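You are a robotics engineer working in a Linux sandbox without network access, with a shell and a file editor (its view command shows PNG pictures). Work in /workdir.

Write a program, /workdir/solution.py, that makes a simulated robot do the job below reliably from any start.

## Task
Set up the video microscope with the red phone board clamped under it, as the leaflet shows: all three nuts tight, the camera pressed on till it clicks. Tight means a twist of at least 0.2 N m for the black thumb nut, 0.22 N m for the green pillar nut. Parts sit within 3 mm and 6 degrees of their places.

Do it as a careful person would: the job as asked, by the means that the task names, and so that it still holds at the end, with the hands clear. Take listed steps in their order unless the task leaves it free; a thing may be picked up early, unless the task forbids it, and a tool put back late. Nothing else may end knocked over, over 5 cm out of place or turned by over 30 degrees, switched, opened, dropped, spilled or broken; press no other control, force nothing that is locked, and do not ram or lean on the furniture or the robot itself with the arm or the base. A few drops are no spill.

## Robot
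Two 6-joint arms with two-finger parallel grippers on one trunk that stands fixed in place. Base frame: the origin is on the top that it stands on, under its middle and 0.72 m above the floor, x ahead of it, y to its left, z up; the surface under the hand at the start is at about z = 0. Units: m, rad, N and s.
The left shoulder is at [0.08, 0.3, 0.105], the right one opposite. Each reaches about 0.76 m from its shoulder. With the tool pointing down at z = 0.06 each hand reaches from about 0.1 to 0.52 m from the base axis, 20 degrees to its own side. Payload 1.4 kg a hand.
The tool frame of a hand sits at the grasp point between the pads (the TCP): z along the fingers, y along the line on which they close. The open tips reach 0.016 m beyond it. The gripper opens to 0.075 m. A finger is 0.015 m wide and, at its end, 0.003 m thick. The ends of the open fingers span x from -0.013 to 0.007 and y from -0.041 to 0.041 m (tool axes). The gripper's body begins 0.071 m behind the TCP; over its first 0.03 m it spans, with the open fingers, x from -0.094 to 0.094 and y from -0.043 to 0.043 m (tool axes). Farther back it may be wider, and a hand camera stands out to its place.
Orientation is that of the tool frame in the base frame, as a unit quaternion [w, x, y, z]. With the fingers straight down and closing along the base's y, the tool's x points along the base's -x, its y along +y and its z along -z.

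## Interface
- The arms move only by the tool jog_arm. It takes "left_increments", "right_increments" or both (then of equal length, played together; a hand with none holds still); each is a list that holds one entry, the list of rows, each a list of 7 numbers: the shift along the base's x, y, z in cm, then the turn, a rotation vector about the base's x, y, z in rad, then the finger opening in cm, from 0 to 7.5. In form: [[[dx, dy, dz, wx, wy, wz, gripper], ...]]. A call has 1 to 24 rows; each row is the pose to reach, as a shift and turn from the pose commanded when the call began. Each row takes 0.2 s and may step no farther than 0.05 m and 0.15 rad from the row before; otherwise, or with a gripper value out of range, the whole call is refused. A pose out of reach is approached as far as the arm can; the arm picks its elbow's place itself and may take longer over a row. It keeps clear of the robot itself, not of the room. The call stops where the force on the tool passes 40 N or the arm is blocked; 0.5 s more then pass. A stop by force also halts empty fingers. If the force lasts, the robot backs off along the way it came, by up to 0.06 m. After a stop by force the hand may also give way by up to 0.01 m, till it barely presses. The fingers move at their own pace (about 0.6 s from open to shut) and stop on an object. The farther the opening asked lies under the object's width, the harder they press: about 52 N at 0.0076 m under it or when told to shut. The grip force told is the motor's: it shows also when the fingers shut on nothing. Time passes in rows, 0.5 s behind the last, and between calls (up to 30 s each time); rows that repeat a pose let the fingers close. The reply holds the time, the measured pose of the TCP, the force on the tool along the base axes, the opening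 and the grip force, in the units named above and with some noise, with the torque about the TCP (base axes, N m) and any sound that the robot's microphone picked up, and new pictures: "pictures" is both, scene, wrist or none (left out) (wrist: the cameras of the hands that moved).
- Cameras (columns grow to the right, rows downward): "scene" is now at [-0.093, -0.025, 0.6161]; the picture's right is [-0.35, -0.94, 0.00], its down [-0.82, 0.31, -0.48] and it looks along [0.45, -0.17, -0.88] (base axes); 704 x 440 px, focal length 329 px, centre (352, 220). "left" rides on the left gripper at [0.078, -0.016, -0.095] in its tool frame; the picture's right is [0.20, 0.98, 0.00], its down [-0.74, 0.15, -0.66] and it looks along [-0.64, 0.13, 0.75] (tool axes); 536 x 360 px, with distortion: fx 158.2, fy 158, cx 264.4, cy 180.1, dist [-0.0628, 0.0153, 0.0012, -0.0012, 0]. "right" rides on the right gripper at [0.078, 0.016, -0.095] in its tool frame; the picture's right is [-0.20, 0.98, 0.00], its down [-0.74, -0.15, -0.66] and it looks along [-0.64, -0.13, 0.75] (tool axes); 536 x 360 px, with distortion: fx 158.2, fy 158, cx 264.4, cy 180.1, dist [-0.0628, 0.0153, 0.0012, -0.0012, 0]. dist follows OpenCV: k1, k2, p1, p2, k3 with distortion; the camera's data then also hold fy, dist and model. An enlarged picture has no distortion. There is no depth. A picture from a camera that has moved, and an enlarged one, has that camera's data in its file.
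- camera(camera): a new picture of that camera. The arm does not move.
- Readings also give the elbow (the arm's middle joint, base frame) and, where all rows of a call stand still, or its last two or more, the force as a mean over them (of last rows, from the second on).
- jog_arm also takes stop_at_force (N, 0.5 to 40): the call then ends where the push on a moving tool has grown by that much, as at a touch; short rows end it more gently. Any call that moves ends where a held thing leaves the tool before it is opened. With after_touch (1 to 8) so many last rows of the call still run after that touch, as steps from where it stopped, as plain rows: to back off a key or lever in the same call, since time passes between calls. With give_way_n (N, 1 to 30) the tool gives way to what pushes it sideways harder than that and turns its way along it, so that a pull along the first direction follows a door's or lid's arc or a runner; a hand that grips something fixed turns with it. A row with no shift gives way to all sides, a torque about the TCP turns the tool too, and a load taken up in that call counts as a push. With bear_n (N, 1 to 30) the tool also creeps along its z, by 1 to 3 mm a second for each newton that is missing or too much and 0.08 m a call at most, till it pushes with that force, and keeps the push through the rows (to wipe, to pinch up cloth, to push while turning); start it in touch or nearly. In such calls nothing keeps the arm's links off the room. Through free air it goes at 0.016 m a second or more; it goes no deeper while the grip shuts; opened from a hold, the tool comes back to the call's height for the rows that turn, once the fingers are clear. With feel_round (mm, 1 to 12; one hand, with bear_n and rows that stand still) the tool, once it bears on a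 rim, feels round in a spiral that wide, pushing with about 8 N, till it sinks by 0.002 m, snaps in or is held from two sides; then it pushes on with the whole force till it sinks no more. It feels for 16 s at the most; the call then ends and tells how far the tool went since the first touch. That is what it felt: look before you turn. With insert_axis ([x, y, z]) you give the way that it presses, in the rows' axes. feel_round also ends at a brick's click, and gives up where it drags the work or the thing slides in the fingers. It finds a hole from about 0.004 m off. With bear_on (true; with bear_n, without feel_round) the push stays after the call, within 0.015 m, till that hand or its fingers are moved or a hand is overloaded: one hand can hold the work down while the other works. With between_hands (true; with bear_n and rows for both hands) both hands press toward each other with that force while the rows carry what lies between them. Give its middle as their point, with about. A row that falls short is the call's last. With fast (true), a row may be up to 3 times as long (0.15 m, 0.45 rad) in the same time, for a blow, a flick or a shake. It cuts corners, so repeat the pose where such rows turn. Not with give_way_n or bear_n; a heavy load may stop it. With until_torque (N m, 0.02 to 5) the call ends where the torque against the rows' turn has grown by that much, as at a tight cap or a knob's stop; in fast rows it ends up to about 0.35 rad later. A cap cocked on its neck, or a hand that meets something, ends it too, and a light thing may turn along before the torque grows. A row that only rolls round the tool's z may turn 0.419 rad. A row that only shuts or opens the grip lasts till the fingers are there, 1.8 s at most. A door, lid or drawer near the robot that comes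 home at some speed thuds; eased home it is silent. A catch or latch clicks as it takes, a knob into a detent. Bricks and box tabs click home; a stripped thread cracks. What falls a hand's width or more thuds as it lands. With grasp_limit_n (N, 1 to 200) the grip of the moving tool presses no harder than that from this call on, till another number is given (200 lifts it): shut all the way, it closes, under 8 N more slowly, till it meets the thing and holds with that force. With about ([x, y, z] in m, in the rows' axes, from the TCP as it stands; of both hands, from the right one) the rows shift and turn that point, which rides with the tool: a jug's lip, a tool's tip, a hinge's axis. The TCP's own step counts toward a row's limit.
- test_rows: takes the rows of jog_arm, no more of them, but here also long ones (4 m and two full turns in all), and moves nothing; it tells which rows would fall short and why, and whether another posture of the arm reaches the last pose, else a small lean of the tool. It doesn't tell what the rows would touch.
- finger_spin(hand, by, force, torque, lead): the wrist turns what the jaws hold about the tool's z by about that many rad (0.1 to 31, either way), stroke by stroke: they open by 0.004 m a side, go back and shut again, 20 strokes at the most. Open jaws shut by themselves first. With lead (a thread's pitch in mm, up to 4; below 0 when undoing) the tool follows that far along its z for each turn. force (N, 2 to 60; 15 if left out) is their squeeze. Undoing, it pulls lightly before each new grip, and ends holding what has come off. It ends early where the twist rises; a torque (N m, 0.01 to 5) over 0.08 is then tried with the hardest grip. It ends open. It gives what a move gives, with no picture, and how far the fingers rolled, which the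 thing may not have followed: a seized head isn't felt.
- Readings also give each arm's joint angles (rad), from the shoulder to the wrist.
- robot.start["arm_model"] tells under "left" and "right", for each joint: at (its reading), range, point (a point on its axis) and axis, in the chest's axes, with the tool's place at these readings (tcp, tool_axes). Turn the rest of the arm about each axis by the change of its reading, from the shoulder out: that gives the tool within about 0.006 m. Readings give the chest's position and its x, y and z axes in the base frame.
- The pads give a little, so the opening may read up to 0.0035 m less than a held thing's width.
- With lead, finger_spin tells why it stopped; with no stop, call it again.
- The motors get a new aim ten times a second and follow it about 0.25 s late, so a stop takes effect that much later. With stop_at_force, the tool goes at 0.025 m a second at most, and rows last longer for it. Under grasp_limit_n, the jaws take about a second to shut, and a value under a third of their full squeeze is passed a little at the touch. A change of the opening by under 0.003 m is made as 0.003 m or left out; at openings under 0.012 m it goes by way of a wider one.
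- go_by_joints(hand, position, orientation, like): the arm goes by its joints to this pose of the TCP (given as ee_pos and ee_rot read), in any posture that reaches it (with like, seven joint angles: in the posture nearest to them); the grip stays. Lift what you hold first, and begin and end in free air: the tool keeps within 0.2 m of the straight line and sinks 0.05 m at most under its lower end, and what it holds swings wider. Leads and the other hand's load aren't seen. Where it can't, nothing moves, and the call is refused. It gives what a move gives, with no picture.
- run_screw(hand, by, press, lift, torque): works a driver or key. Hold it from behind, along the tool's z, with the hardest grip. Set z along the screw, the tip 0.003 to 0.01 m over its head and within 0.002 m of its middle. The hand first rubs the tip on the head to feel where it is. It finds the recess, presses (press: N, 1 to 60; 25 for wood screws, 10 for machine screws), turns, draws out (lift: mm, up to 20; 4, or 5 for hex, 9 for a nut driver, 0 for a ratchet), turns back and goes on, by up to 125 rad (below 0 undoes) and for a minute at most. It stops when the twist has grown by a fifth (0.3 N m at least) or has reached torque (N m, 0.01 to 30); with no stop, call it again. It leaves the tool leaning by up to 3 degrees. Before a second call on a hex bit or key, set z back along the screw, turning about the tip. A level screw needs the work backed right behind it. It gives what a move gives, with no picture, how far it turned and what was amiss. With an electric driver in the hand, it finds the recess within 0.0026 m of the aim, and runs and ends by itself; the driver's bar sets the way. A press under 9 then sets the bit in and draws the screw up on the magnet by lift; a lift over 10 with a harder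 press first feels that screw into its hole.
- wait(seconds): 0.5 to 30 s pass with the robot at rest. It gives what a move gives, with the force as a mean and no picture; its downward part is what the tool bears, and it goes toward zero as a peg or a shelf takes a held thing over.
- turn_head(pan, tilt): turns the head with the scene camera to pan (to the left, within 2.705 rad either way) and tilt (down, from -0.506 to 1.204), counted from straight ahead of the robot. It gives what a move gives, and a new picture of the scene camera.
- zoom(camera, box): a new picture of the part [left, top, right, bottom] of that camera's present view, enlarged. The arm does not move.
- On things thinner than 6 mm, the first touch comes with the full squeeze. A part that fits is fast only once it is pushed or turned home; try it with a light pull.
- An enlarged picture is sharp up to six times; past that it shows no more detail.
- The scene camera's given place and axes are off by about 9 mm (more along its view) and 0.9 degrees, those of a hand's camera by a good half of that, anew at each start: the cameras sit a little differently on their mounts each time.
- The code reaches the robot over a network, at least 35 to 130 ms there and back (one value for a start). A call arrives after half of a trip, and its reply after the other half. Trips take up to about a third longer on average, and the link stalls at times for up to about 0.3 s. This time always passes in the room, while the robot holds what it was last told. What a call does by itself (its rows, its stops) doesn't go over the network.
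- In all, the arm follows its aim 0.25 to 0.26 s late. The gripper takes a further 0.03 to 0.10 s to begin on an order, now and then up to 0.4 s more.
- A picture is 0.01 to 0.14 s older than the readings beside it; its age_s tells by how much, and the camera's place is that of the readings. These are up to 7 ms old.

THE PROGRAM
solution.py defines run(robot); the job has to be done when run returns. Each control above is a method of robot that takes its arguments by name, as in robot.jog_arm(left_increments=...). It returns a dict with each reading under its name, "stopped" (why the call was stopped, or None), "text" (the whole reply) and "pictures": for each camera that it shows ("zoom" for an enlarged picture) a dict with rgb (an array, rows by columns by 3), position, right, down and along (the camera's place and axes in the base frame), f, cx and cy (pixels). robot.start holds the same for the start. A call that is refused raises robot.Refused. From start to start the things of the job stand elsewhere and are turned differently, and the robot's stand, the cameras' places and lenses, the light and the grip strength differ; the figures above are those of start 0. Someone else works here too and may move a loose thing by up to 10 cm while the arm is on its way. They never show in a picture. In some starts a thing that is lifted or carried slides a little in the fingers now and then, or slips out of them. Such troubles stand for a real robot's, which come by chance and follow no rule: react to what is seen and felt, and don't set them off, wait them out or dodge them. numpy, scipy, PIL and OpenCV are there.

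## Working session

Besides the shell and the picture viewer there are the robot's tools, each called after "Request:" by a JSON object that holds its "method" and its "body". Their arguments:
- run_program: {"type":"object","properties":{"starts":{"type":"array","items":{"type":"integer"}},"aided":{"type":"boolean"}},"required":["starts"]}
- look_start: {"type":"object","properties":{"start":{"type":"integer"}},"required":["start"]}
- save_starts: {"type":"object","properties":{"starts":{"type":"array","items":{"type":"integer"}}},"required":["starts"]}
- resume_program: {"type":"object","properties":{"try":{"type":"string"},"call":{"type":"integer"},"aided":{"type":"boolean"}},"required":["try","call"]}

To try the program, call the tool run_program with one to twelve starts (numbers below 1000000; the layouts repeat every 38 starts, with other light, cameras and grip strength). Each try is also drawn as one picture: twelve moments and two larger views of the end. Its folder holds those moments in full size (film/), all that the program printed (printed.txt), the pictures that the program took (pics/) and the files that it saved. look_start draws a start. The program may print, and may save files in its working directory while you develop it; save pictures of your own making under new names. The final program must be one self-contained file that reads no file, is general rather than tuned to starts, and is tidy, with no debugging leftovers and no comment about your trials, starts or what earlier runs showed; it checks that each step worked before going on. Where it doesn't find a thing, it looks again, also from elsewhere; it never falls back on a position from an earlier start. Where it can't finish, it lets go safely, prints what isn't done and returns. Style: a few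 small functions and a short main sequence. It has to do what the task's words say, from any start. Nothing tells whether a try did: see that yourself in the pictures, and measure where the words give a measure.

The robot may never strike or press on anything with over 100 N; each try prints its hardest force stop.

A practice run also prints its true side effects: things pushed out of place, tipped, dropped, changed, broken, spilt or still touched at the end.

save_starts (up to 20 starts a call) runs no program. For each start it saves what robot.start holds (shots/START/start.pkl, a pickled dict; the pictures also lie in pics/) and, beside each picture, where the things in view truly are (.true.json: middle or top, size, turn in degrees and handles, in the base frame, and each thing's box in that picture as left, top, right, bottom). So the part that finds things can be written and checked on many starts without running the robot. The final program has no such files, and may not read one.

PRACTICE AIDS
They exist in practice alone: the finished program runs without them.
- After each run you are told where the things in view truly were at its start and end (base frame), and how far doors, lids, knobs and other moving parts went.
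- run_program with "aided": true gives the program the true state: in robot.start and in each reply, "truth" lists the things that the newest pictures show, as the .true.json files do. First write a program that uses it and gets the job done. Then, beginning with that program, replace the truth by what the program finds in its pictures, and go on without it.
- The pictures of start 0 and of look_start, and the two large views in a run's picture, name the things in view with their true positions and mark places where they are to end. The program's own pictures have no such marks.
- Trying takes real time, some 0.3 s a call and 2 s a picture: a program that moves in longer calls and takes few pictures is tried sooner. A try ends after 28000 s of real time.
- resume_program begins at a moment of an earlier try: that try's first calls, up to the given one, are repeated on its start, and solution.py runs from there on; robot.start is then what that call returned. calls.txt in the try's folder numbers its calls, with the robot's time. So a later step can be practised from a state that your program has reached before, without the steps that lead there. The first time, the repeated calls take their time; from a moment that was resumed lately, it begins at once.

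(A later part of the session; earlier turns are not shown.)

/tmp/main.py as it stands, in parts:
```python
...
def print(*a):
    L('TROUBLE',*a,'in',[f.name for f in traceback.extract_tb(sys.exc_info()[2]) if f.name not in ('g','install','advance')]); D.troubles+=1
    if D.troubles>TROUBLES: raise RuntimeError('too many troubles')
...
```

Request:
{"method": "run_program", "body": {"starts": [102,103,104,105,107,108,109,110,111,113,114,115]}}

```text
start 102: the program ran to its end; ended at 2274 s after 1219 calls; force stops 0; side effects: none; picture: runs/064_start102/film.png
truly, at the start (base frame, m): teal board cradle middle [0.266, 0.099, 0.004], turned -92.0 degrees; red phone board middle [0.405, 0.114, 0.01], turned -107.0 degrees; gold board clamp middle [0.148, 0.046, 0.004], turned 131.0 degrees; gold board clamp middle [0.078, 0.149, 0.004], turned 36.0 degrees; long black spacer middle [0.107, -0.027, 0.028], turned 85.0 degrees; short orange spacer middle [0.447, -0.053, 0.01], turned 55.0 degrees; white ring lamp middle [0.462, -0.264, 0.011], turned 95.0 degrees; grey focus arm middle [0.285, -0.32, 0.02], turned -57.0 degrees; black zoom lens middle [0.459, -0.352, 0.043], turned -170.0 degrees; black monitor bracket middle [0.249, -0.517, 0.012], turned -102.0 degrees; thick silver washer middle [0.57, -0.069, 0.003], turned -13.0 degrees; small white monitor middle [0.525, 0.152, 0.043], turned -51.0 degrees; black thumb nut middle [0.623, 0.203, 0.008], turned -15.0 degrees; black thumb nut middle [0.151, 0.215, 0.008], turned 57.0 degrees; blue microscope camera middle [0.452, -0.154, 0.02], turned 169.0 degrees; green pillar nut middle [0.165, -0.048, 0.008], turned -173.0 degrees
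truly, at the end (base frame, m): teal board cradle middle [0.276, -0.085, 0.02], turned -90.0 degrees; red phone board middle [0.276, -0.084, 0.023], turned -90.0 degrees; gold board clamp middle [0.276, -0.15, 0.026], turned -90.0 degrees; gold board clamp middle [0.277, -0.02, 0.026], turned 90.0 degrees; long black spacer middle [0.359, -0.085, 0.043], turned -90.0 degrees; short orange spacer middle [0.359, -0.085, 0.103], turned 89.0 degrees; white ring lamp middle [0.311, -0.085, 0.082], turned -90.0 degrees; grey focus arm middle [0.312, -0.084, 0.132], turned -91.0 degrees; black zoom lens middle [0.276, -0.083, 0.137], turned -122.0 degrees; black monitor bracket middle [0.361, -0.149, 0.164], turned -89.0 degrees; thick silver washer middle [0.36, -0.085, 0.179], turned 68.0 degrees; small white monitor middle [0.361, -0.169, 0.196], turned -89.0 degrees; black thumb nut middle [0.276, -0.151, 0.038], turned -16.0 degrees; black thumb nut middle [0.277, -0.019, 0.038], turned -35.0 degrees; blue microscope camera middle [0.276, -0.083, 0.19], turned 156.0 degrees; green pillar nut middle [0.359, -0.085, 0.189], turned 60.0 degrees
a pose was out of reach; trying again
the long spacer does not sit right; trying again
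the long spacer is not where it was; trying again

start 103: the program ran to its end; ended at 1953 s after 1062 calls; force stops 0; side effects: none; picture: runs/064_start103/film.png
truly, at the start (base frame, m): teal board cradle middle [0.112, 0.07, 0.004], turned -127.0 degrees; red phone board middle [0.329, 0.008, 0.01], turned -75.0 degrees; gold board clamp middle [0.206, 0.038, 0.004], turned 53.0 degrees; gold board clamp middle [0.092, -0.145, 0.004], turned 126.0 degrees; long black spacer middle [0.44, -0.118, 0.028], turned -124.0 degrees; short orange spacer middle [0.586, -0.204, 0.01], turned -82.0 degrees; white ring lamp middle [0.258, -0.348, 0.011], turned -104.0 degrees; grey focus arm middle [0.353, -0.591, 0.02], turned -71.0 degrees; black zoom lens middle [0.436, -0.055, 0.043], turned 93.0 degrees; black monitor bracket middle [0.347, -0.507, 0.012], turned -1.0 degrees; small white monitor middle [0.505, 0.053, 0.043], turned -59.0 degrees; black thumb nut middle [0.416, 0.117, 0.008], turned -25.0 degrees; black thumb nut middle [0.565, -0.051, 0.008], turned 131.0 degrees; blue microscope camera middle [0.472, -0.515, 0.02], turned 39.0 degrees; green pillar nut middle [0.407, -0.398, 0.008], turned 61.0 degrees; red thumb nut middle [0.39, 0.31, 0.008], turned -90.0 degrees
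truly, at the end (base frame, m): teal board cradle middle [0.277, -0.185, 0.02], turned -90.0 degrees; red phone board middle [0.277, -0.185, 0.023], turned -90.0 degrees; gold board clamp middle [0.276, -0.119, 0.026], turned 89.0 degrees; gold board clamp middle [0.276, -0.251, 0.026], turned -89.0 degrees; long black spacer middle [0.36, -0.185, 0.043], turned -90.0 degrees; white ring lamp middle [0.311, -0.185, 0.082], turned -90.0 degrees; grey focus arm middle [0.313, -0.185, 0.132], turned -91.0 degrees; black zoom lens middle [0.277, -0.184, 0.137], turned 94.0 degrees; black monitor bracket middle [0.359, -0.249, 0.164], turned -91.0 degrees; thick silver washer middle [0.36, -0.185, 0.179], turned 0.0 degrees; small white monitor middle [0.359, -0.269, 0.196], turned -91.0 degrees; black thumb nut middle [0.277, -0.119, 0.038], turned -13.0 degrees; black thumb nut middle [0.277, -0.251, 0.038], turned 41.0 degrees; blue microscope camera middle [0.276, -0.184, 0.19], turned 92.0 degrees; green pillar nut middle [0.36, -0.185, 0.189], turned -19.0 degrees
the fingers did not shut on the red phone board; trying again
the red phone board is not where it was; trying again

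start 104: the program ran to its end; ended at 2075 s after 1106 calls; force stops 0; side effects: none; picture: runs/064_start104/film.png
truly, at the start (base frame, m): teal board cradle middle [0.261, 0.021, 0.004], turned -95.0 degrees; red phone board middle [0.431, -0.115, 0.01], turned -88.0 degrees; gold board clamp middle [0.163, -0.038, 0.004], turned -50.0 degrees; gold board clamp middle [0.465, 0.177, 0.004], turned -151.0 degrees; long black spacer middle [0.155, -0.127, 0.028], turned 5.0 degrees; short orange spacer middle [0.602, -0.143, 0.01], turned -14.0 degrees; white ring lamp middle [0.288, -0.349, 0.011], turned -103.0 degrees; grey focus arm middle [0.443, -0.347, 0.02], turned -179.0 degrees; black zoom lens middle [0.498, -0.095, 0.043], turned -170.0 degrees; black monitor bracket middle [0.161, -0.468, 0.012], turned -148.0 degrees; thick silver washer middle [0.298, -0.439, 0.003], turned 2.0 degrees; small white monitor middle [0.606, -0.054, 0.043], turned -105.0 degrees; black thumb nut middle [0.241, 0.159, 0.008], turned 180.0 degrees; black thumb nut middle [0.375, 0.037, 0.008], turned -55.0 degrees; blue microscope camera middle [0.491, -0.521, 0.02], turned -37.0 degrees; green pillar nut middle [0.468, -0.233, 0.008], turned -116.0 degrees
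truly, at the end (base frame, m): teal board cradle middle [0.277, -0.185, 0.02], turned -90.0 degrees; red phone board middle [0.277, -0.185, 0.023], turned -90.0 degrees; gold board clamp middle [0.276, -0.25, 0.026], turned -90.0 degrees; gold board clamp middle [0.276, -0.119, 0.026], turned 90.0 degrees; long black spacer middle [0.36, -0.185, 0.043], turned 2.0 degrees; short orange spacer middle [0.36, -0.185, 0.103], turned -90.0 degrees; white ring lamp middle [0.311, -0.185, 0.082], turned -90.0 degrees; grey focus arm middle [0.313, -0.186, 0.132], turned -89.0 degrees; black zoom lens middle [0.277, -0.186, 0.137], turned 175.0 degrees; black monitor bracket middle [0.361, -0.249, 0.164], turned -89.0 degrees; thick silver washer middle [0.36, -0.185, 0.179], turned 96.0 degrees; small white monitor middle [0.361, -0.269, 0.196], turned -89.0 degrees; black thumb nut middle [0.277, -0.251, 0.038], turned -36.0 degrees; black thumb nut middle [0.277, -0.119, 0.038], turned 104.0 degrees; blue microscope camera middle [0.277, -0.186, 0.19], turned 22.0 degrees; green pillar nut middle [0.36, -0.185, 0.189], turned 125.0 degrees
there is no clear way for the arm; trying again
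the washer slipped out of the fingers; trying again
the monitor does not go down; trying again

start 105: the program ran to its end; ended at 2017 s after 1087 calls; force stops 0; side effects: none; picture: runs/064_start105/film.png
truly, at the start (base frame, m): teal board cradle middle [0.188, 0.199, 0.004], turned 112.0 degrees; red phone board middle [0.314, 0.142, 0.01], turned -102.0 degrees; gold board clamp middle [0.32, 0.231, 0.004], turned -45.0 degrees; gold board clamp middle [0.141, -0.061, 0.004], turned 166.0 degrees; long black spacer middle [0.192, 0.088, 0.028], turned 42.0 degrees; short orange spacer middle [0.395, 0.144, 0.01], turned -155.0 degrees; white ring lamp middle [0.309, -0.259, 0.011], turned -86.0 degrees; grey focus arm middle [0.165, -0.502, 0.02], turned 69.0 degrees; black zoom lens middle [0.422, -0.308, 0.043], turned 58.0 degrees; black monitor bracket middle [0.348, -0.456, 0.012], turned 31.0 degrees; thick silver washer middle [0.483, -0.221, 0.003], turned -171.0 degrees; small white monitor middle [0.471, 0.016, 0.043], turned -95.0 degrees; black thumb nut middle [0.485, -0.078, 0.008], turned -36.0 degrees; black thumb nut middle [0.392, 0.266, 0.008], turned 144.0 degrees; blue microscope camera middle [0.487, -0.383, 0.02], turned -167.0 degrees; green pillar nut middle [0.168, -0.258, 0.008], turned -76.0 degrees
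truly, at the end (base frame, m): teal board cradle middle [0.277, -0.085, 0.02], turned 90.0 degrees; red phone board middle [0.277, -0.085, 0.023], turned -90.0 degrees; gold board clamp middle [0.277, -0.019, 0.026], turned 90.0 degrees; gold board clamp middle [0.277, -0.15, 0.026], turned -90.0 degrees; long black spacer middle [0.36, -0.085, 0.043], turned -90.0 degrees; short orange spacer middle [0.36, -0.085, 0.103], turned -180.0 degrees; white ring lamp middle [0.311, -0.085, 0.082], turned -90.0 degrees; grey focus arm middle [0.313, -0.085, 0.132], turned -90.0 degrees; black zoom lens middle [0.277, -0.085, 0.137], turned 103.0 degrees; black monitor bracket middle [0.36, -0.149, 0.164], turned -90.0 degrees; thick silver washer middle [0.36, -0.085, 0.179], turned -24.0 degrees; small white monitor middle [0.36, -0.169, 0.196], turned -90.0 degrees; black thumb nut middle [0.277, -0.019, 0.038], turned 97.0 degrees; black thumb nut middle [0.277, -0.151, 0.038], turned 145.0 degrees; blue microscope camera middle [0.277, -0.085, 0.19], turned -106.0 degrees; green pillar nut middle [0.36, -0.085, 0.189], turned -76.0 degrees
the focus arm is not where it was; trying again

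start 107: the program ran to its end; ended at 2333 s after 1189 calls; force stops 0; side effects: none; picture: runs/064_start107/film.png
truly, at the start (base frame, m): teal board cradle middle [0.27, 0.195, 0.004], turned -77.0 degrees; red phone board middle [0.358, 0.228, 0.01], turned -101.0 degrees; gold board clamp middle [0.464, 0.14, 0.004], turned 154.0 degrees; gold board clamp middle [0.564, 0.209, 0.004], turned -54.0 degrees; long black spacer middle [0.528, 0.1, 0.028], turned 36.0 degrees; short orange spacer middle [0.09, 0.156, 0.01], turned -117.0 degrees; white ring lamp middle [0.304, -0.139, 0.011], turned -85.0 degrees; grey focus arm middle [0.294, -0.256, 0.02], turned 53.0 degrees; black zoom lens middle [0.443, -0.349, 0.043], turned 57.0 degrees; black monitor bracket middle [0.315, -0.406, 0.012], turned -120.0 degrees; thick silver washer middle [0.463, 0.084, 0.003], turned -97.0 degrees; small white monitor middle [0.441, 0.241, 0.043], turned -109.0 degrees; black thumb nut middle [0.606, 0.318, 0.008], turned -141.0 degrees; black thumb nut middle [0.173, 0.277, 0.008], turned -131.0 degrees; blue microscope camera middle [0.44, -0.106, 0.02], turned -33.0 degrees; green pillar nut middle [0.451, 0.015, 0.008], turned 25.0 degrees
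truly, at the end (base frame, m): teal board cradle middle [0.277, 0.014, 0.02], turned -90.0 degrees; red phone board middle [0.277, 0.014, 0.023], turned -90.0 degrees; gold board clamp middle [0.277, 0.081, 0.026], turned 90.0 degrees; gold board clamp middle [0.276, -0.05, 0.026], turned -90.0 degrees; long black spacer middle [0.359, 0.015, 0.043], turned 0.0 degrees; short orange spacer middle [0.359, 0.015, 0.103], turned -91.0 degrees; white ring lamp middle [0.311, 0.015, 0.082], turned -90.0 degrees; grey focus arm middle [0.313, 0.016, 0.132], turned -91.0 degrees; black zoom lens middle [0.276, 0.016, 0.137], turned 119.0 degrees; black monitor bracket middle [0.359, -0.048, 0.164], turned -90.0 degrees; thick silver washer middle [0.36, 0.015, 0.179], turned -160.0 degrees; small white monitor middle [0.359, -0.068, 0.196], turned -90.0 degrees; black thumb nut middle [0.277, -0.051, 0.038], turned -126.0 degrees; black thumb nut middle [0.276, 0.081, 0.038], turned 99.0 degrees; blue microscope camera middle [0.276, 0.016, 0.19], turned 12.0 degrees; green pillar nut middle [0.36, 0.015, 0.189], turned -3.0 degrees
the ring lamp slipped out of the fingers; trying again
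the ring lamp slipped out of the fingers; trying again
the ring lamp slipped out of the fingers; trying again
a pose was out of reach; trying again
the monitor bracket slipped out of the fingers; trying again

start 108: the program ran to its end; ended at 2048 s after 1106 calls; force stops 0; side effects: none; picture: runs/064_start108/film.png
truly, at the start (base frame, m): teal board cradle middle [0.346, 0.205, 0.004], turned 105.0 degrees; red phone board middle [0.412, 0.058, 0.01], turned -77.0 degrees; gold board clamp middle [0.105, -0.08, 0.004], turned 42.0 degrees; gold board clamp middle [0.262, 0.057, 0.004], turned 130.0 degrees; long black spacer middle [0.448, 0.238, 0.028], turned 159.0 degrees; short orange spacer middle [0.442, -0.078, 0.01], turned 31.0 degrees; white ring lamp middle [0.463, -0.159, 0.011], turned -103.0 degrees; grey focus arm middle [0.427, -0.355, 0.02], turned -70.0 degrees; black zoom lens middle [0.277, -0.345, 0.043], turned -96.0 degrees; black monitor bracket middle [0.32, -0.508, 0.012], turned -31.0 degrees; thick silver washer middle [0.452, -0.486, 0.003], turned -172.0 degrees; small white monitor middle [0.498, 0.112, 0.043], turned -87.0 degrees; black thumb nut middle [0.498, -0.076, 0.008], turned 144.0 degrees; black thumb nut middle [0.514, 0.011, 0.008], turned -167.0 degrees; blue microscope camera middle [0.158, -0.3, 0.02], turned -10.0 degrees; green pillar nut middle [0.597, -0.031, 0.008], turned -36.0 degrees
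truly, at the end (base frame, m): teal board cradle middle [0.277, -0.135, 0.02], turned 90.0 degrees; red phone board middle [0.276, -0.135, 0.023], turned -90.0 degrees; gold board clamp middle [0.276, -0.2, 0.026], turned -90.0 degrees; gold board clamp middle [0.276, -0.07, 0.026], turned 90.0 degrees; long black spacer middle [0.36, -0.135, 0.044], turned 91.0 degrees; short orange spacer middle [0.36, -0.135, 0.103], turned 0.0 degrees; white ring lamp middle [0.311, -0.135, 0.081], turned -90.0 degrees; grey focus arm middle [0.313, -0.135, 0.132], turned -90.0 degrees; black zoom lens middle [0.277, -0.135, 0.137], turned -55.0 degrees; black monitor bracket middle [0.359, -0.199, 0.165], turned -90.0 degrees; thick silver washer middle [0.36, -0.135, 0.18], turned -83.0 degrees; small white monitor middle [0.359, -0.219, 0.197], turned -90.0 degrees; black thumb nut middle [0.277, -0.069, 0.038], turned -159.0 degrees; black thumb nut middle [0.277, -0.201, 0.038], turned 160.0 degrees; blue microscope camera middle [0.276, -0.136, 0.19], turned 140.0 degrees; green pillar nut middle [0.36, -0.135, 0.19], turned 120.0 degrees

start 109: the program ran to its end; ended at 1958 s after 1018 calls; force stops 0; side effects: none; picture: runs/064_start109/film.png
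truly, at the start (base frame, m): teal board cradle middle [0.135, 0.03, 0.004], turned 57.0 degrees; red phone board middle [0.396, 0.047, 0.01], turned -103.0 degrees; gold board clamp middle [0.249, 0.135, 0.004], turned 81.0 degrees; gold board clamp middle [0.299, 0.06, 0.004], turned -54.0 degrees; long black spacer middle [0.55, 0.19, 0.028], turned 88.0 degrees; short orange spacer middle [0.352, 0.19, 0.01], turned -133.0 degrees; white ring lamp middle [0.305, -0.303, 0.011], turned -86.0 degrees; grey focus arm middle [0.278, -0.561, 0.02], turned -68.0 degrees; black zoom lens middle [0.167, -0.281, 0.043], turned -50.0 degrees; black monitor bracket middle [0.248, -0.462, 0.012], turned -165.0 degrees; thick silver washer middle [0.51, -0.054, 0.003], turned 69.0 degrees; small white monitor middle [0.537, 0.069, 0.043], turned -94.0 degrees; black thumb nut middle [0.134, 0.128, 0.008], turned -162.0 degrees; black thumb nut middle [0.609, -0.005, 0.008], turned 4.0 degrees; blue microscope camera middle [0.357, -0.38, 0.02], turned -13.0 degrees; green pillar nut middle [0.455, -0.037, 0.008], turned -84.0 degrees
truly, at the end (base frame, m): teal board cradle middle [0.277, -0.135, 0.02], turned 90.0 degrees; red phone board middle [0.277, -0.135, 0.023], turned -90.0 degrees; gold board clamp middle [0.277, -0.2, 0.026], turned -89.0 degrees; gold board clamp middle [0.276, -0.07, 0.026], turned 91.0 degrees; long black spacer middle [0.359, -0.135, 0.043], turned 0.0 degrees; short orange spacer middle [0.359, -0.135, 0.103], turned 180.0 degrees; white ring lamp middle [0.311, -0.134, 0.082], turned -90.0 degrees; grey focus arm middle [0.313, -0.134, 0.132], turned -91.0 degrees; black zoom lens middle [0.276, -0.134, 0.137], turned 162.0 degrees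; black monitor bracket middle [0.359, -0.198, 0.164], turned -91.0 degrees; thick silver washer middle [0.36, -0.135, 0.179], turned 18.0 degrees; small white monitor middle [0.358, -0.218, 0.196], turned -91.0 degrees; black thumb nut middle [0.276, -0.069, 0.038], turned -83.0 degrees; black thumb nut middle [0.277, -0.201, 0.038], turned 8.0 degrees; blue microscope camera middle [0.276, -0.134, 0.19], turned 42.0 degrees; green pillar nut middle [0.36, -0.135, 0.189], turned 176.0 degrees
the teal cradle slipped out of the fingers; trying again

start 110: the program ran to its end; ended at 2058 s after 1104 calls; force stops 0; side effects: none; picture: runs/064_start110/film.png
truly, at the start (base frame, m): teal board cradle middle [0.227, 0.263, 0.004], turned -154.0 degrees; red phone board middle [0.368, 0.183, 0.01], turned -78.0 degrees; gold board clamp middle [0.492, 0.388, 0.004], turned 94.0 degrees; gold board clamp middle [0.566, 0.194, 0.004], turned -131.0 degrees; long black spacer middle [0.646, 0.099, 0.028], turned 104.0 degrees; short orange spacer middle [0.499, 0.016, 0.01], turned 8.0 degrees; white ring lamp middle [0.313, -0.141, 0.011], turned -87.0 degrees; grey focus arm middle [0.198, -0.367, 0.02], turned -78.0 degrees; black zoom lens middle [0.47, -0.057, 0.043], turned -171.0 degrees; black monitor bracket middle [0.215, -0.239, 0.012], turned 9.0 degrees; thick silver washer middle [0.436, -0.221, 0.003], turned 163.0 degrees; small white monitor middle [0.477, 0.183, 0.043], turned -111.0 degrees; black thumb nut middle [0.396, 0.289, 0.008], turned 39.0 degrees; black thumb nut middle [0.338, 0.286, 0.008], turned -136.0 degrees; blue microscope camera middle [0.424, 0.084, 0.02], turned -69.0 degrees; green pillar nut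 middle [0.352, -0.31, 0.008], turned 45.0 degrees
truly, at the end (base frame, m): teal board cradle middle [0.276, 0.015, 0.02], turned 90.0 degrees; red phone board middle [0.276, 0.015, 0.023], turned -90.0 degrees; gold board clamp middle [0.276, 0.081, 0.026], turned 91.0 degrees; gold board clamp middle [0.276, -0.05, 0.026], turned -90.0 degrees; long black spacer middle [0.36, 0.015, 0.043], turned 0.0 degrees; short orange spacer middle [0.36, 0.015, 0.103], turned 89.0 degrees; white ring lamp middle [0.311, 0.015, 0.082], turned -90.0 degrees; grey focus arm middle [0.313, 0.016, 0.132], turned -91.0 degrees; black zoom lens middle [0.277, 0.017, 0.137], turned -174.0 degrees; black monitor bracket middle [0.359, -0.049, 0.164], turned -91.0 degrees; thick silver washer middle [0.36, 0.015, 0.179], turned -118.0 degrees; small white monitor middle [0.358, -0.069, 0.196], turned -91.0 degrees; black thumb nut middle [0.277, -0.051, 0.038], turned -3.0 degrees; black thumb nut middle [0.277, 0.081, 0.038], turned -159.0 degrees; blue microscope camera middle [0.277, 0.017, 0.19], turned -99.0 degrees; green pillar nut middle [0.36, 0.015, 0.189], turned 3.0 degrees

start 111: the program ran to its end; ended at 2640 s after 1417 calls; force stops 0; side effects: none; picture: runs/064_start111/film.png
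truly, at the start (base frame, m): teal board cradle middle [0.179, -0.172, 0.004], turned -118.0 degrees; red phone board middle [0.301, -0.179, 0.01], turned -95.0 degrees; gold board clamp middle [0.451, -0.106, 0.004], turned 93.0 degrees; gold board clamp middle [0.042, -0.136, 0.004], turned 166.0 degrees; long black spacer middle [0.471, -0.409, 0.028], turned -162.0 degrees; short orange spacer middle [0.366, -0.234, 0.01], turned -141.0 degrees; white ring lamp middle [0.312, -0.535, 0.011], turned -90.0 degrees; grey focus arm middle [0.329, -0.626, 0.02], turned -104.0 degrees; black zoom lens middle [0.428, -0.748, 0.043], turned -115.0 degrees; black monitor bracket middle [0.091, -0.511, 0.012], turned 97.0 degrees; thick silver washer middle [0.532, -0.281, 0.003], turned 102.0 degrees; small white monitor middle [0.561, -0.173, 0.043], turned -89.0 degrees; black thumb nut middle [0.27, -0.086, 0.008], turned 29.0 degrees; black thumb nut middle [0.397, -0.145, 0.008], turned 12.0 degrees; blue microscope camera middle [0.255, -0.756, 0.02], turned -67.0 degrees; green pillar nut middle [0.45, -0.662, 0.008], turned -136.0 degrees
truly, at the end (base frame, m): teal board cradle middle [0.276, -0.384, 0.02], turned 90.0 degrees; red phone board middle [0.276, -0.384, 0.023], turned -90.0 degrees; gold board clamp middle [0.277, -0.45, 0.026], turned -90.0 degrees; gold board clamp middle [0.277, -0.318, 0.026], turned 90.0 degrees; long black spacer middle [0.36, -0.384, 0.043], turned -90.0 degrees; short orange spacer middle [0.36, -0.384, 0.103], turned 179.0 degrees; white ring lamp middle [0.311, -0.384, 0.082], turned -91.0 degrees; grey focus arm middle [0.313, -0.383, 0.132], turned -91.0 degrees; black zoom lens middle [0.276, -0.382, 0.137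], turned -78.0 degrees; black monitor bracket middle [0.358, -0.448, 0.164], turned -92.0 degrees; thick silver washer middle [0.36, -0.385, 0.179], turned 27.0 degrees; small white monitor middle [0.357, -0.468, 0.196], turned -91.0 degrees; black thumb nut middle [0.277, -0.318, 0.038], turned 61.0 degrees; black thumb nut middle [0.276, -0.45, 0.038], turned -45.0 degrees; blue microscope camera middle [0.276, -0.382, 0.19], turned -5.0 degrees; green pillar nut middle [0.36, -0.384, 0.189], turned 160.0 degrees
the teal cradle slipped out of the fingers; trying again
the red phone board is not where it was; trying again
something is in the way at the red phone board; trying again
the fingers did not shut on the red phone board; trying again
the left thumb nut is not where it was; trying again
the ring lamp slipped out of the fingers; trying again
the ring lamp slipped out of the fingers; trying again
the ring lamp is not where it was; trying again

start 113: the program ran to its end; ended at 1985 s after 1093 calls; force stops 0; side effects: none; picture: runs/064_start113/film.png
truly, at the start (base frame, m): teal board cradle middle [0.194, 0.342, 0.004], turned -180.0 degrees; red phone board middle [0.314, 0.208, 0.01], turned -124.0 degrees; gold board clamp middle [0.446, 0.134, 0.004], turned 85.0 degrees; gold board clamp middle [0.187, 0.171, 0.004], turned 122.0 degrees; long black spacer middle [0.597, 0.262, 0.028], turned -64.0 degrees; short orange spacer middle [0.397, 0.181, 0.01], turned 23.0 degrees; white ring lamp middle [0.303, -0.214, 0.011], turned 3.0 degrees; grey focus arm middle [0.189, -0.251, 0.02], turned -60.0 degrees; black zoom lens middle [0.637, 0.143, 0.043], turned 37.0 degrees; black monitor bracket middle [0.341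, -0.41, 0.012], turned -111.0 degrees; thick silver washer middle [0.123, -0.033, 0.003], turned 153.0 degrees; small white monitor middle [0.463, 0.244, 0.043], turned -86.0 degrees; black thumb nut middle [0.394, 0.267, 0.008], turned -115.0 degrees; black thumb nut middle [0.5, 0.145, 0.008], turned -173.0 degrees; blue microscope camera middle [0.432, 0.037, 0.02], turned -173.0 degrees; green pillar nut middle [0.412, -0.263, 0.008], turned -43.0 degrees
truly, at the end (base frame, m): teal board cradle middle [0.276, 0.015, 0.02], turned 90.0 degrees; red phone board middle [0.276, 0.015, 0.023], turned -90.0 degrees; gold board clamp middle [0.277, -0.051, 0.026], turned -89.0 degrees; gold board clamp middle [0.277, 0.081, 0.026], turned 90.0 degrees; long black spacer middle [0.36, 0.015, 0.043], turned 0.0 degrees; short orange spacer middle [0.36, 0.015, 0.103], turned 90.0 degrees; white ring lamp middle [0.311, 0.015, 0.082], turned -90.0 degrees; grey focus arm middle [0.313, 0.015, 0.132], turned -90.0 degrees; black zoom lens middle [0.277, 0.015, 0.137], turned -4.0 degrees; black monitor bracket middle [0.359, -0.048, 0.164], turned -90.0 degrees; thick silver washer middle [0.36, 0.015, 0.179], turned 143.0 degrees; small white monitor middle [0.359, -0.069, 0.196], turned -90.0 degrees; black thumb nut middle [0.277, 0.081, 0.038], turned 96.0 degrees; black thumb nut middle [0.277, -0.051, 0.038], turned 162.0 degrees; blue microscope camera middle [0.277, 0.015, 0.19], turned -148.0 degrees; green pillar nut middle [0.36, 0.015, 0.189], turned -67.0 degrees
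the teal cradle slipped out of the fingers; trying again
the left thumb nut is not where it was; trying again
the green nut slipped out of the fingers; trying again

start 114: the program ran to its end; ended at 1843 s after 994 calls; force stops 0; side effects: none; picture: runs/064_start114/film.png
truly, at the start (base frame, m): teal board cradle middle [0.459, -0.101, 0.004], turned -153.0 degrees; red phone board middle [0.354, 0.078, 0.01], turned -87.0 degrees; gold board clamp middle [0.449, 0.059, 0.004], turned -140.0 degrees; gold board clamp middle [0.407, 0.166, 0.004], turned -5.0 degrees; long black spacer middle [0.272, 0.127, 0.028], turned 99.0 degrees; short orange spacer middle [0.06, 0.132, 0.01], turned -96.0 degrees; white ring lamp middle [0.134, -0.095, 0.011], turned 176.0 degrees; grey focus arm middle [0.205, -0.234, 0.02], turned -90.0 degrees; black zoom lens middle [0.475, -0.346, 0.043], turned -148.0 degrees; black monitor bracket middle [0.207, -0.359, 0.012], turned -4.0 degrees; thick silver washer middle [0.421, -0.223, 0.003], turned 121.0 degrees; small white monitor middle [0.532, 0.14, 0.043], turned -81.0 degrees; black thumb nut middle [0.202, 0.078, 0.008], turned -40.0 degrees; black thumb nut middle [0.11, 0.125, 0.008], turned 57.0 degrees; blue microscope camera middle [0.35, -0.321, 0.02], turned -67.0 degrees; green pillar nut middle [0.217, -0.459, 0.008], turned 144.0 degrees
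truly, at the end (base frame, m): teal board cradle middle [0.277, -0.086, 0.02], turned -90.0 degrees; red phone board middle [0.277, -0.086, 0.023], turned -90.0 degrees; gold board clamp middle [0.277, -0.15, 0.026], turned -90.0 degrees; gold board clamp middle [0.277, -0.019, 0.026], turned 90.0 degrees; short orange spacer middle [0.36, -0.085, 0.103], turned 90.0 degrees; white ring lamp middle [0.311, -0.085, 0.082], turned -90.0 degrees; grey focus arm middle [0.313, -0.085, 0.132], turned -91.0 degrees; black zoom lens middle [0.276, -0.084, 0.137], turned -101.0 degrees; black monitor bracket middle [0.359, -0.149, 0.164], turned -91.0 degrees; thick silver washer middle [0.36, -0.085, 0.179], turned -47.0 degrees; small white monitor middle [0.359, -0.169, 0.196], turned -91.0 degrees; black thumb nut middle [0.277, -0.151, 0.038], turned -7.0 degrees; black thumb nut middle [0.277, -0.019, 0.038], turned 140.0 degrees; blue microscope camera middle [0.276, -0.084, 0.19], turned -21.0 degrees; green pillar nut middle [0.36, -0.085, 0.189], turned 158.0 degrees
the teal cradle is not where it was; trying again

start 115: the program ran to its end; ended at 1972 s after 1054 calls; force stops 0; side effects: none; picture: runs/064_start115/film.png
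truly, at the start (base frame, m): teal board cradle middle [0.452, -0.403, 0.004], turned -176.0 degrees; red phone board middle [0.318, -0.167, 0.01], turned -110.0 degrees; gold board clamp middle [0.126, -0.103, 0.004], turned 113.0 degrees; gold board clamp middle [0.334, -0.021, 0.004], turned -34.0 degrees; long black spacer middle [0.657, -0.174, 0.028], turned 71.0 degrees; short orange spacer middle [0.52, -0.244, 0.01], turned 152.0 degrees; white ring lamp middle [0.395, -0.536, 0.011], turned -88.0 degrees; grey focus arm middle [0.292, -0.636, 0.02], turned -89.0 degrees; black zoom lens middle [0.246, -0.71, 0.043], turned 54.0 degrees; black monitor bracket middle [0.128, -0.461, 0.012], turned 78.0 degrees; thick silver washer middle [0.323, -0.757, 0.003], turned 152.0 degrees; small white monitor middle [0.421, -0.178, 0.043], turned -92.0 degrees; black thumb nut middle [0.102, -0.186, 0.008], turned 118.0 degrees; black thumb nut middle [0.231, -0.18, 0.008], turned -85.0 degrees; blue microscope camera middle [0.404, -0.762, 0.02], turned -95.0 degrees; green pillar nut middle [0.408, -0.641, 0.008], turned 118.0 degrees
truly, at the end (base frame, m): teal board cradle middle [0.277, -0.385, 0.02], turned 90.0 degrees; red phone board middle [0.278, -0.385, 0.023], turned -90.0 degrees; gold board clamp middle [0.277, -0.451, 0.026], turned -90.0 degrees; gold board clamp middle [0.278, -0.319, 0.026], turned 90.0 degrees; long black spacer middle [0.36, -0.385, 0.043], turned 90.0 degrees; short orange spacer middle [0.36, -0.385, 0.103], turned 91.0 degrees; white ring lamp middle [0.312, -0.386, 0.082], turned -89.0 degrees; grey focus arm middle [0.313, -0.386, 0.132], turned -89.0 degrees; black zoom lens middle [0.277, -0.386, 0.137], turned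 108.0 degrees; black monitor bracket middle [0.361, -0.449, 0.164], turned -90.0 degrees; thick silver washer middle [0.361, -0.385, 0.179], turned -174.0 degrees; small white monitor middle [0.361, -0.469, 0.196], turned -90.0 degrees; black thumb nut middle [0.277, -0.319, 0.038], turned -174.0 degrees; black thumb nut middle [0.277, -0.451, 0.038], turned -142.0 degrees; blue microscope camera middle [0.277, -0.386, 0.19], turned -64.0 degrees; green pillar nut middle [0.36, -0.385, 0.189], turned 42.0 degrees
the fingers did not shut on the teal cradle; trying again
```

```bash
cd /workdir; cmp solution.py /tmp/solution_064.py && echo same; cmp solution.py runs/064_start111/solution.py && echo "same as run"; for d in runs/064_*; do echo "$d slips=$(grep -c 'slipped out' $d/printed.txt) stopped=$(grep -c 'Stopped\|not clear' $d/printed.txt)"; done; ls runs/064_start108; tail -3 runs/064_start108/calls.txt; grep -n "#" solution.py | grep -i "start\|trial\|run \|debug" | head
```

```text
same
same as run
runs/064_start102 slips=0 stopped=0
runs/064_start103 slips=0 stopped=0
runs/064_start104 slips=1 stopped=0
runs/064_start105 slips=0 stopped=0
runs/064_start107 slips=4 stopped=0
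runs/064_start108 slips=0 stopped=0
runs/064_start109 slips=1 stopped=0
runs/064_start110 slips=0 stopped=0
runs/064_start111 slips=3 stopped=0
runs/064_start113 slips=2 stopped=0
runs/064_start114 slips=0 stopped=0
runs/064_start115 slips=0 stopped=0
calls.txt
film
film.png
pics
printed.txt
solution.py
1104 2038.6 s zoom
1105 2044.0 s jog_arm
1106 2047.7 s jog_arm
```

View /workdir/runs/064_start111/film.png

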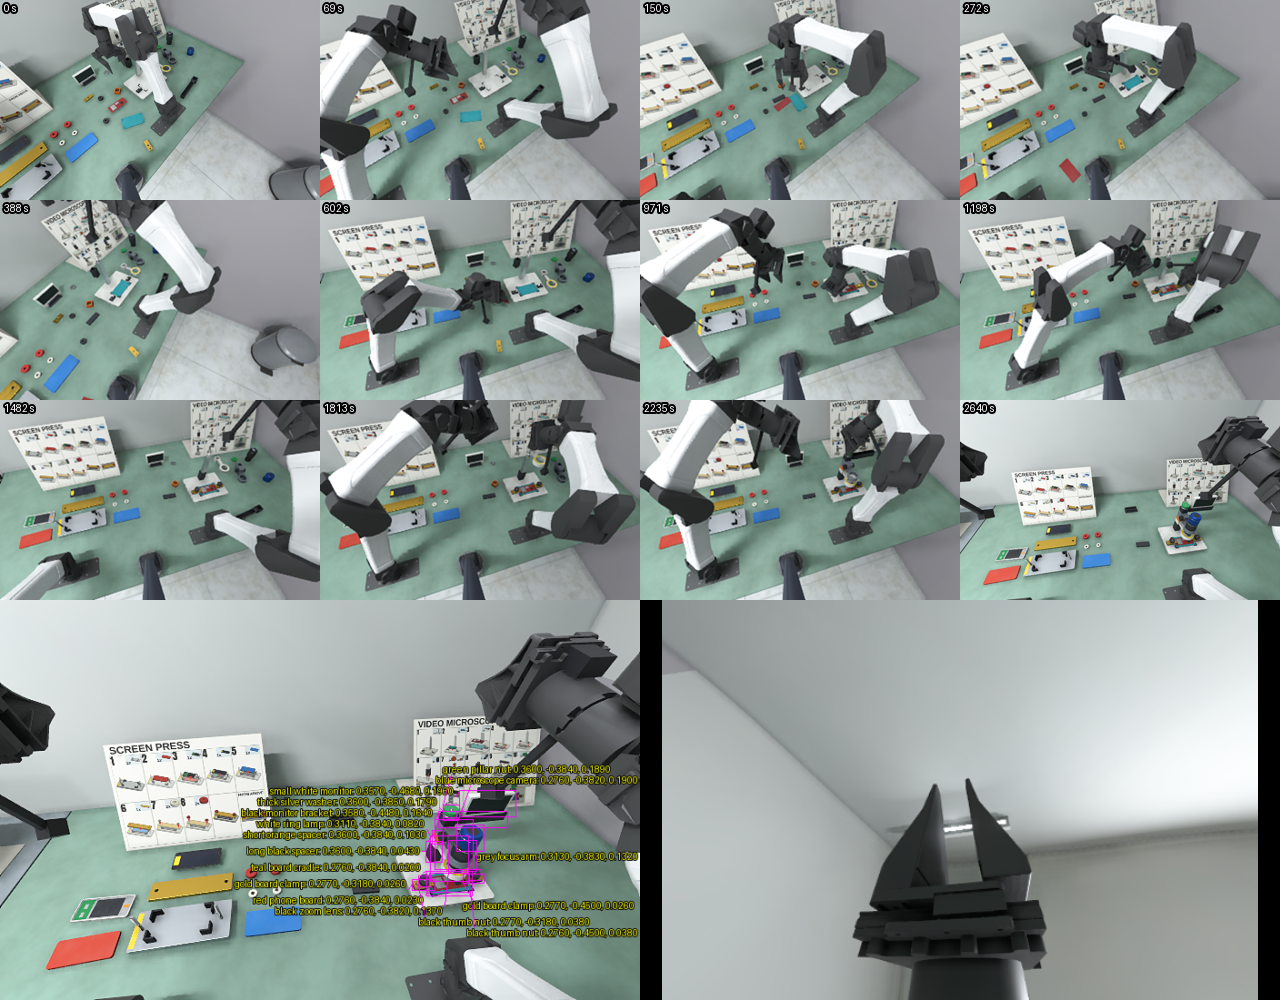

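View /workdir/runs/064_start108/film.png

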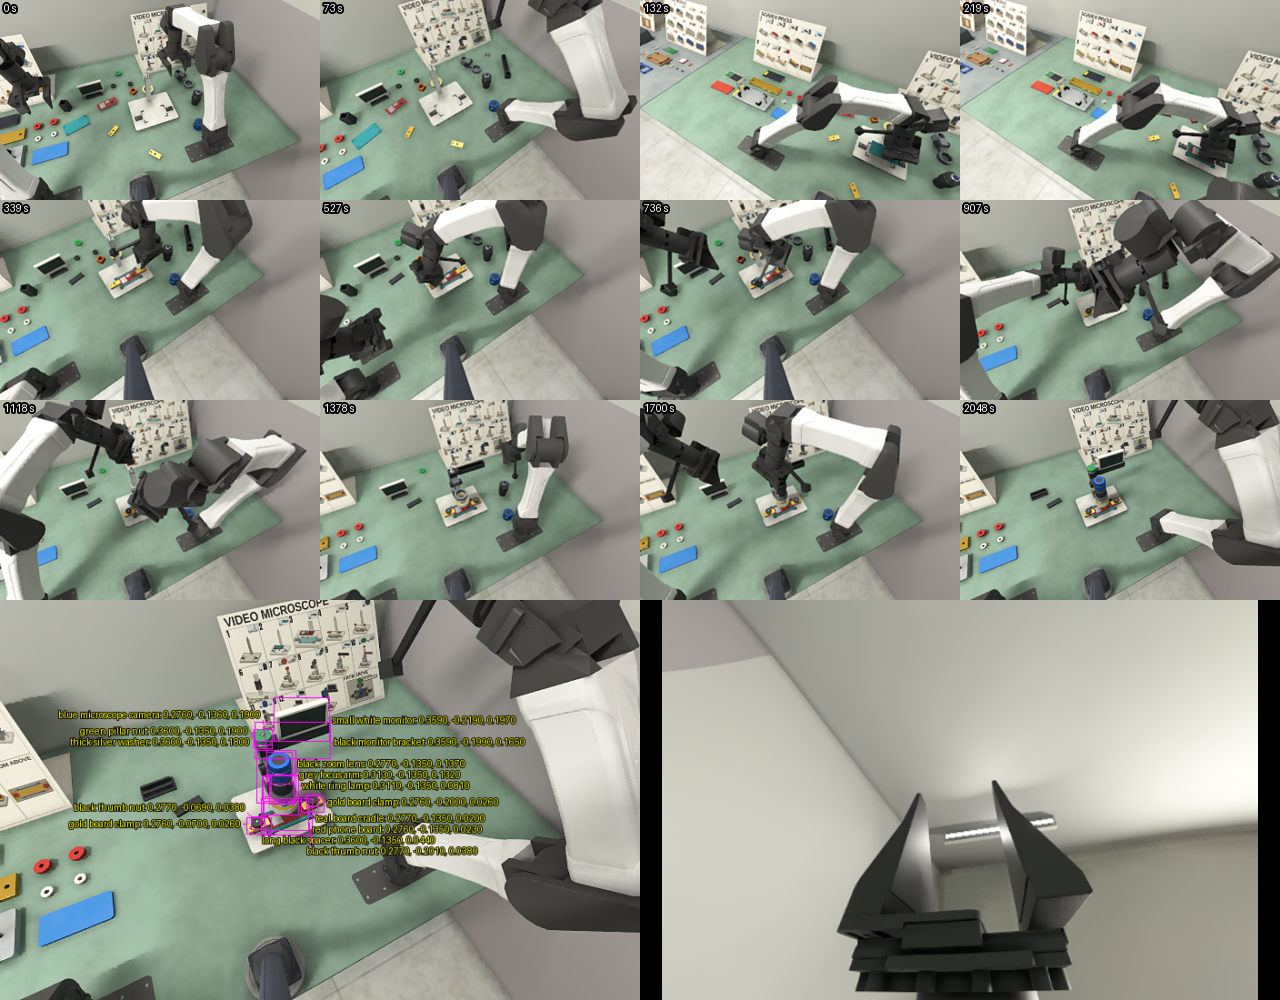

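```bash
cd /workdir; ls runs/064_start111/film; python3 - <<'EOF'
import cv2,glob,numpy as np
f=sorted(glob.glob('runs/064_start111/film/*'))
ims=[cv2.resize(cv2.imread(p),(704,440)) for p in f[1:5]]
cv2.imwrite('/tmp/m111.png',np.vstack([np.hstack(ims[:2]),np.hstack(ims[2:])])); print(f[1:5])
EOF
```

```text
00_0s.png
01_69s.png
02_150s.png
03_272s.png
04_388s.png
05_602s.png
06_971s.png
07_1198s.png
08_1482s.png
09_1813s.png
10_2235s.png
11_2640s.png
['runs/064_start111/film/01_69s.png', 'runs/064_start111/film/02_150s.png', 'runs/064_start111/film/03_272s.png', 'runs/064_start111/film/04_388s.png']
```

View /tmp/m111.png

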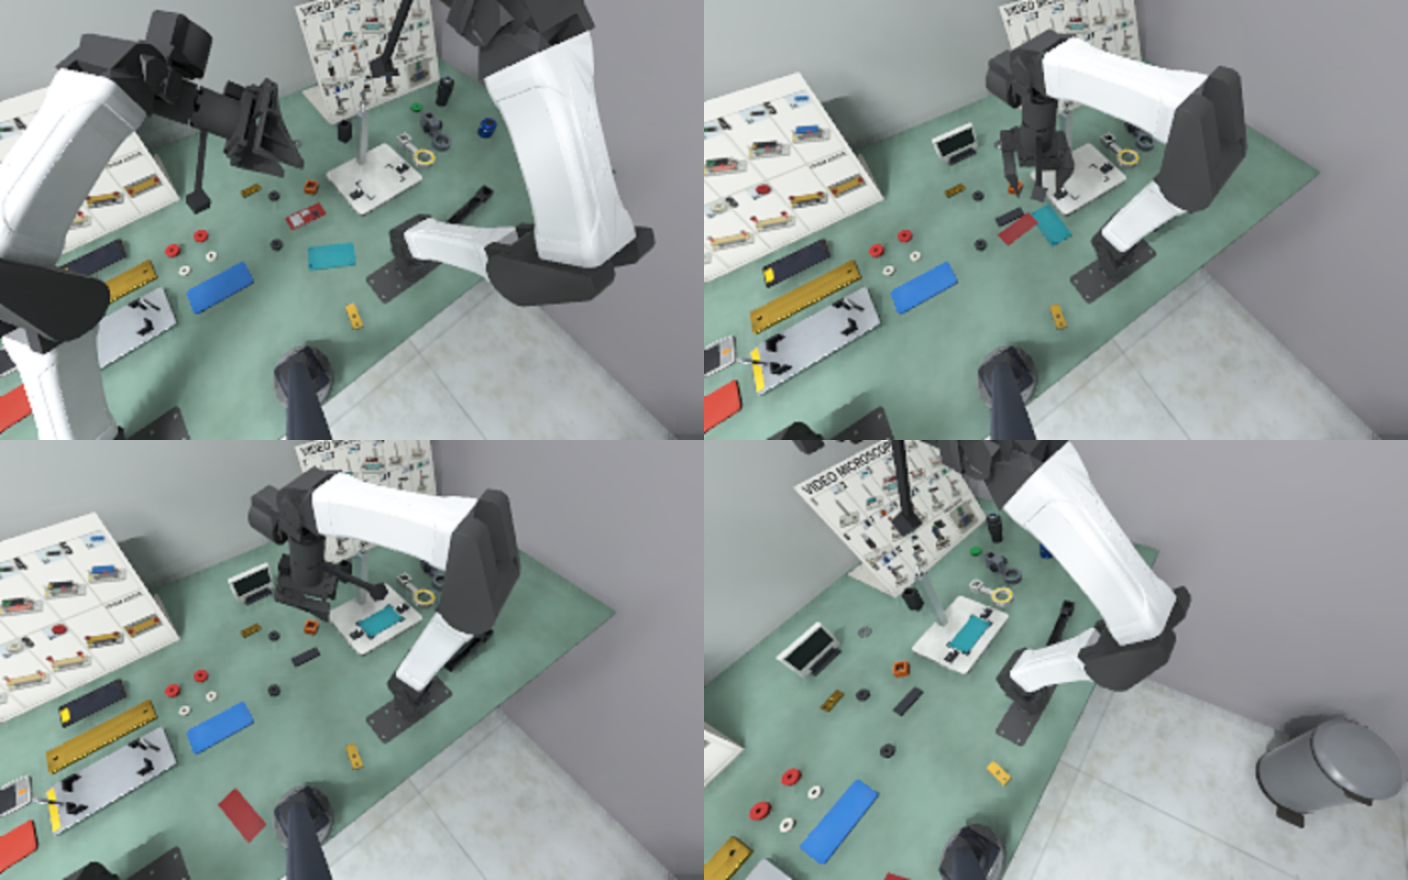

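View /workdir/runs/064_start102/film.png

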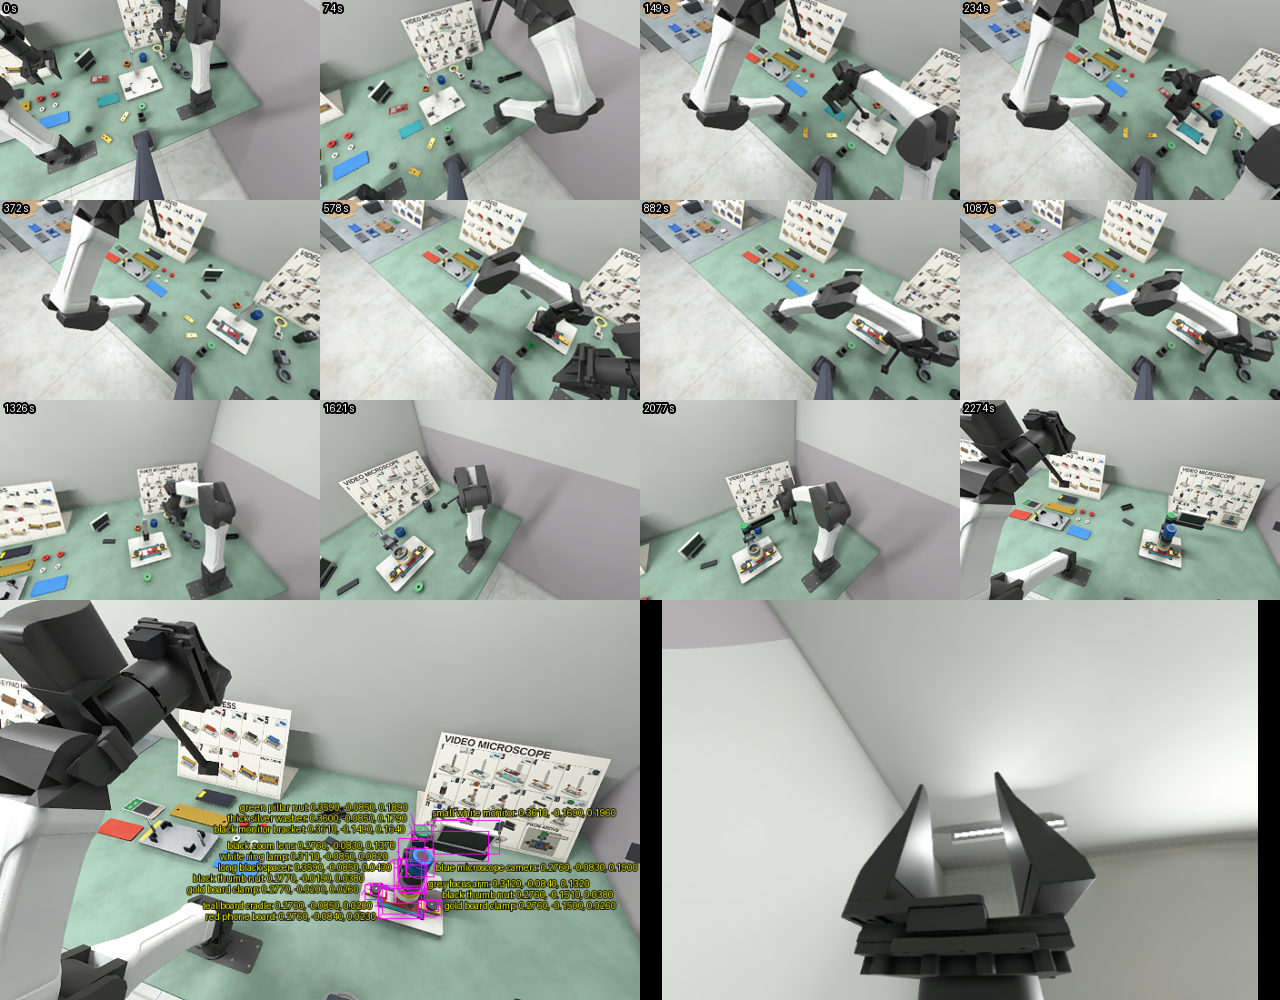

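```bash
cd /workdir; ls runs/064_start111/pics | wc -l; ls runs/064_start111/pics | sed -n '1,3p;$p'; python3 - <<'EOF'
import cv2,glob,numpy as np
f=sorted(glob.glob('runs/064_start111/film/*'))
ims=[]
for p in (f[5],f[6],f[8],f[11]):
    im=cv2.imread(p); h,w=im.shape[:2]; ims.append(cv2.resize(im,(704,440)))
cv2.imwrite('/tmp/m111.png',np.vstack([np.hstack(ims[:2]),np.hstack(ims[2:])]))
EOF
awk '$2>560 && $2<820 && /zoom/ {printf "%s(%s) ", $1,$2}' runs/064_start111/calls.txt
```

```text
1078
000_left.json
000_left.png
000_right.json
983_zoom.png
327(576.8) 328(577.2) 330(579.9) 336(590.1) 337(590.2) 339(597.3) 346(608.8) 352(628.5) 353(628.9) 357(634.3) 358(634.7) 360(637.4) 364(644.8) 370(654.8) 371(654.9) 377(675.4) 378(675.5) 379(675.6) 380(675.7) 381(676.0) 382(676.2) 384(679.0) 385(679.1) 386(679.2) 387(679.3) 388(679.6) 389(679.8) 393(687.0) 394(687.1) 395(687.2) 396(687.3) 397(687.5) 398(687.8) 402(695.0) 403(695.1) 404(695.2) 405(695.3) 406(695.5) 407(695.7) 410(700.5) 411(700.6) 412(700.7) 413(700.8) 414(701.0) 415(701.1) 419(704.8) 420(704.8) 421(704.9) 422(705.1) 423(705.2) 430(726.0) 432(728.7) 436(734.3) 437(734.3) 441(745.8) 442(745.9) 443(745.9) 444(746.1) 445(746.2) 446(746.4) 448(749.2) 449(749.3) 450(749.4) 451(749.4) 452(749.6) 453(749.8) 461(764.1) 462(764.2) 463(764.2) 464(764.4) 465(764.5) 470(777.2) 472(779.9) 476(785.9) 477(786.0) 483(813.8) 484(814.0) 485(814.1) 486(814.2) 487(814.5) 488(814.7) 490(817.6) 491(817.7) 492(817.8) 493(817.9) 494(818.1) 495(818.5) 
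```

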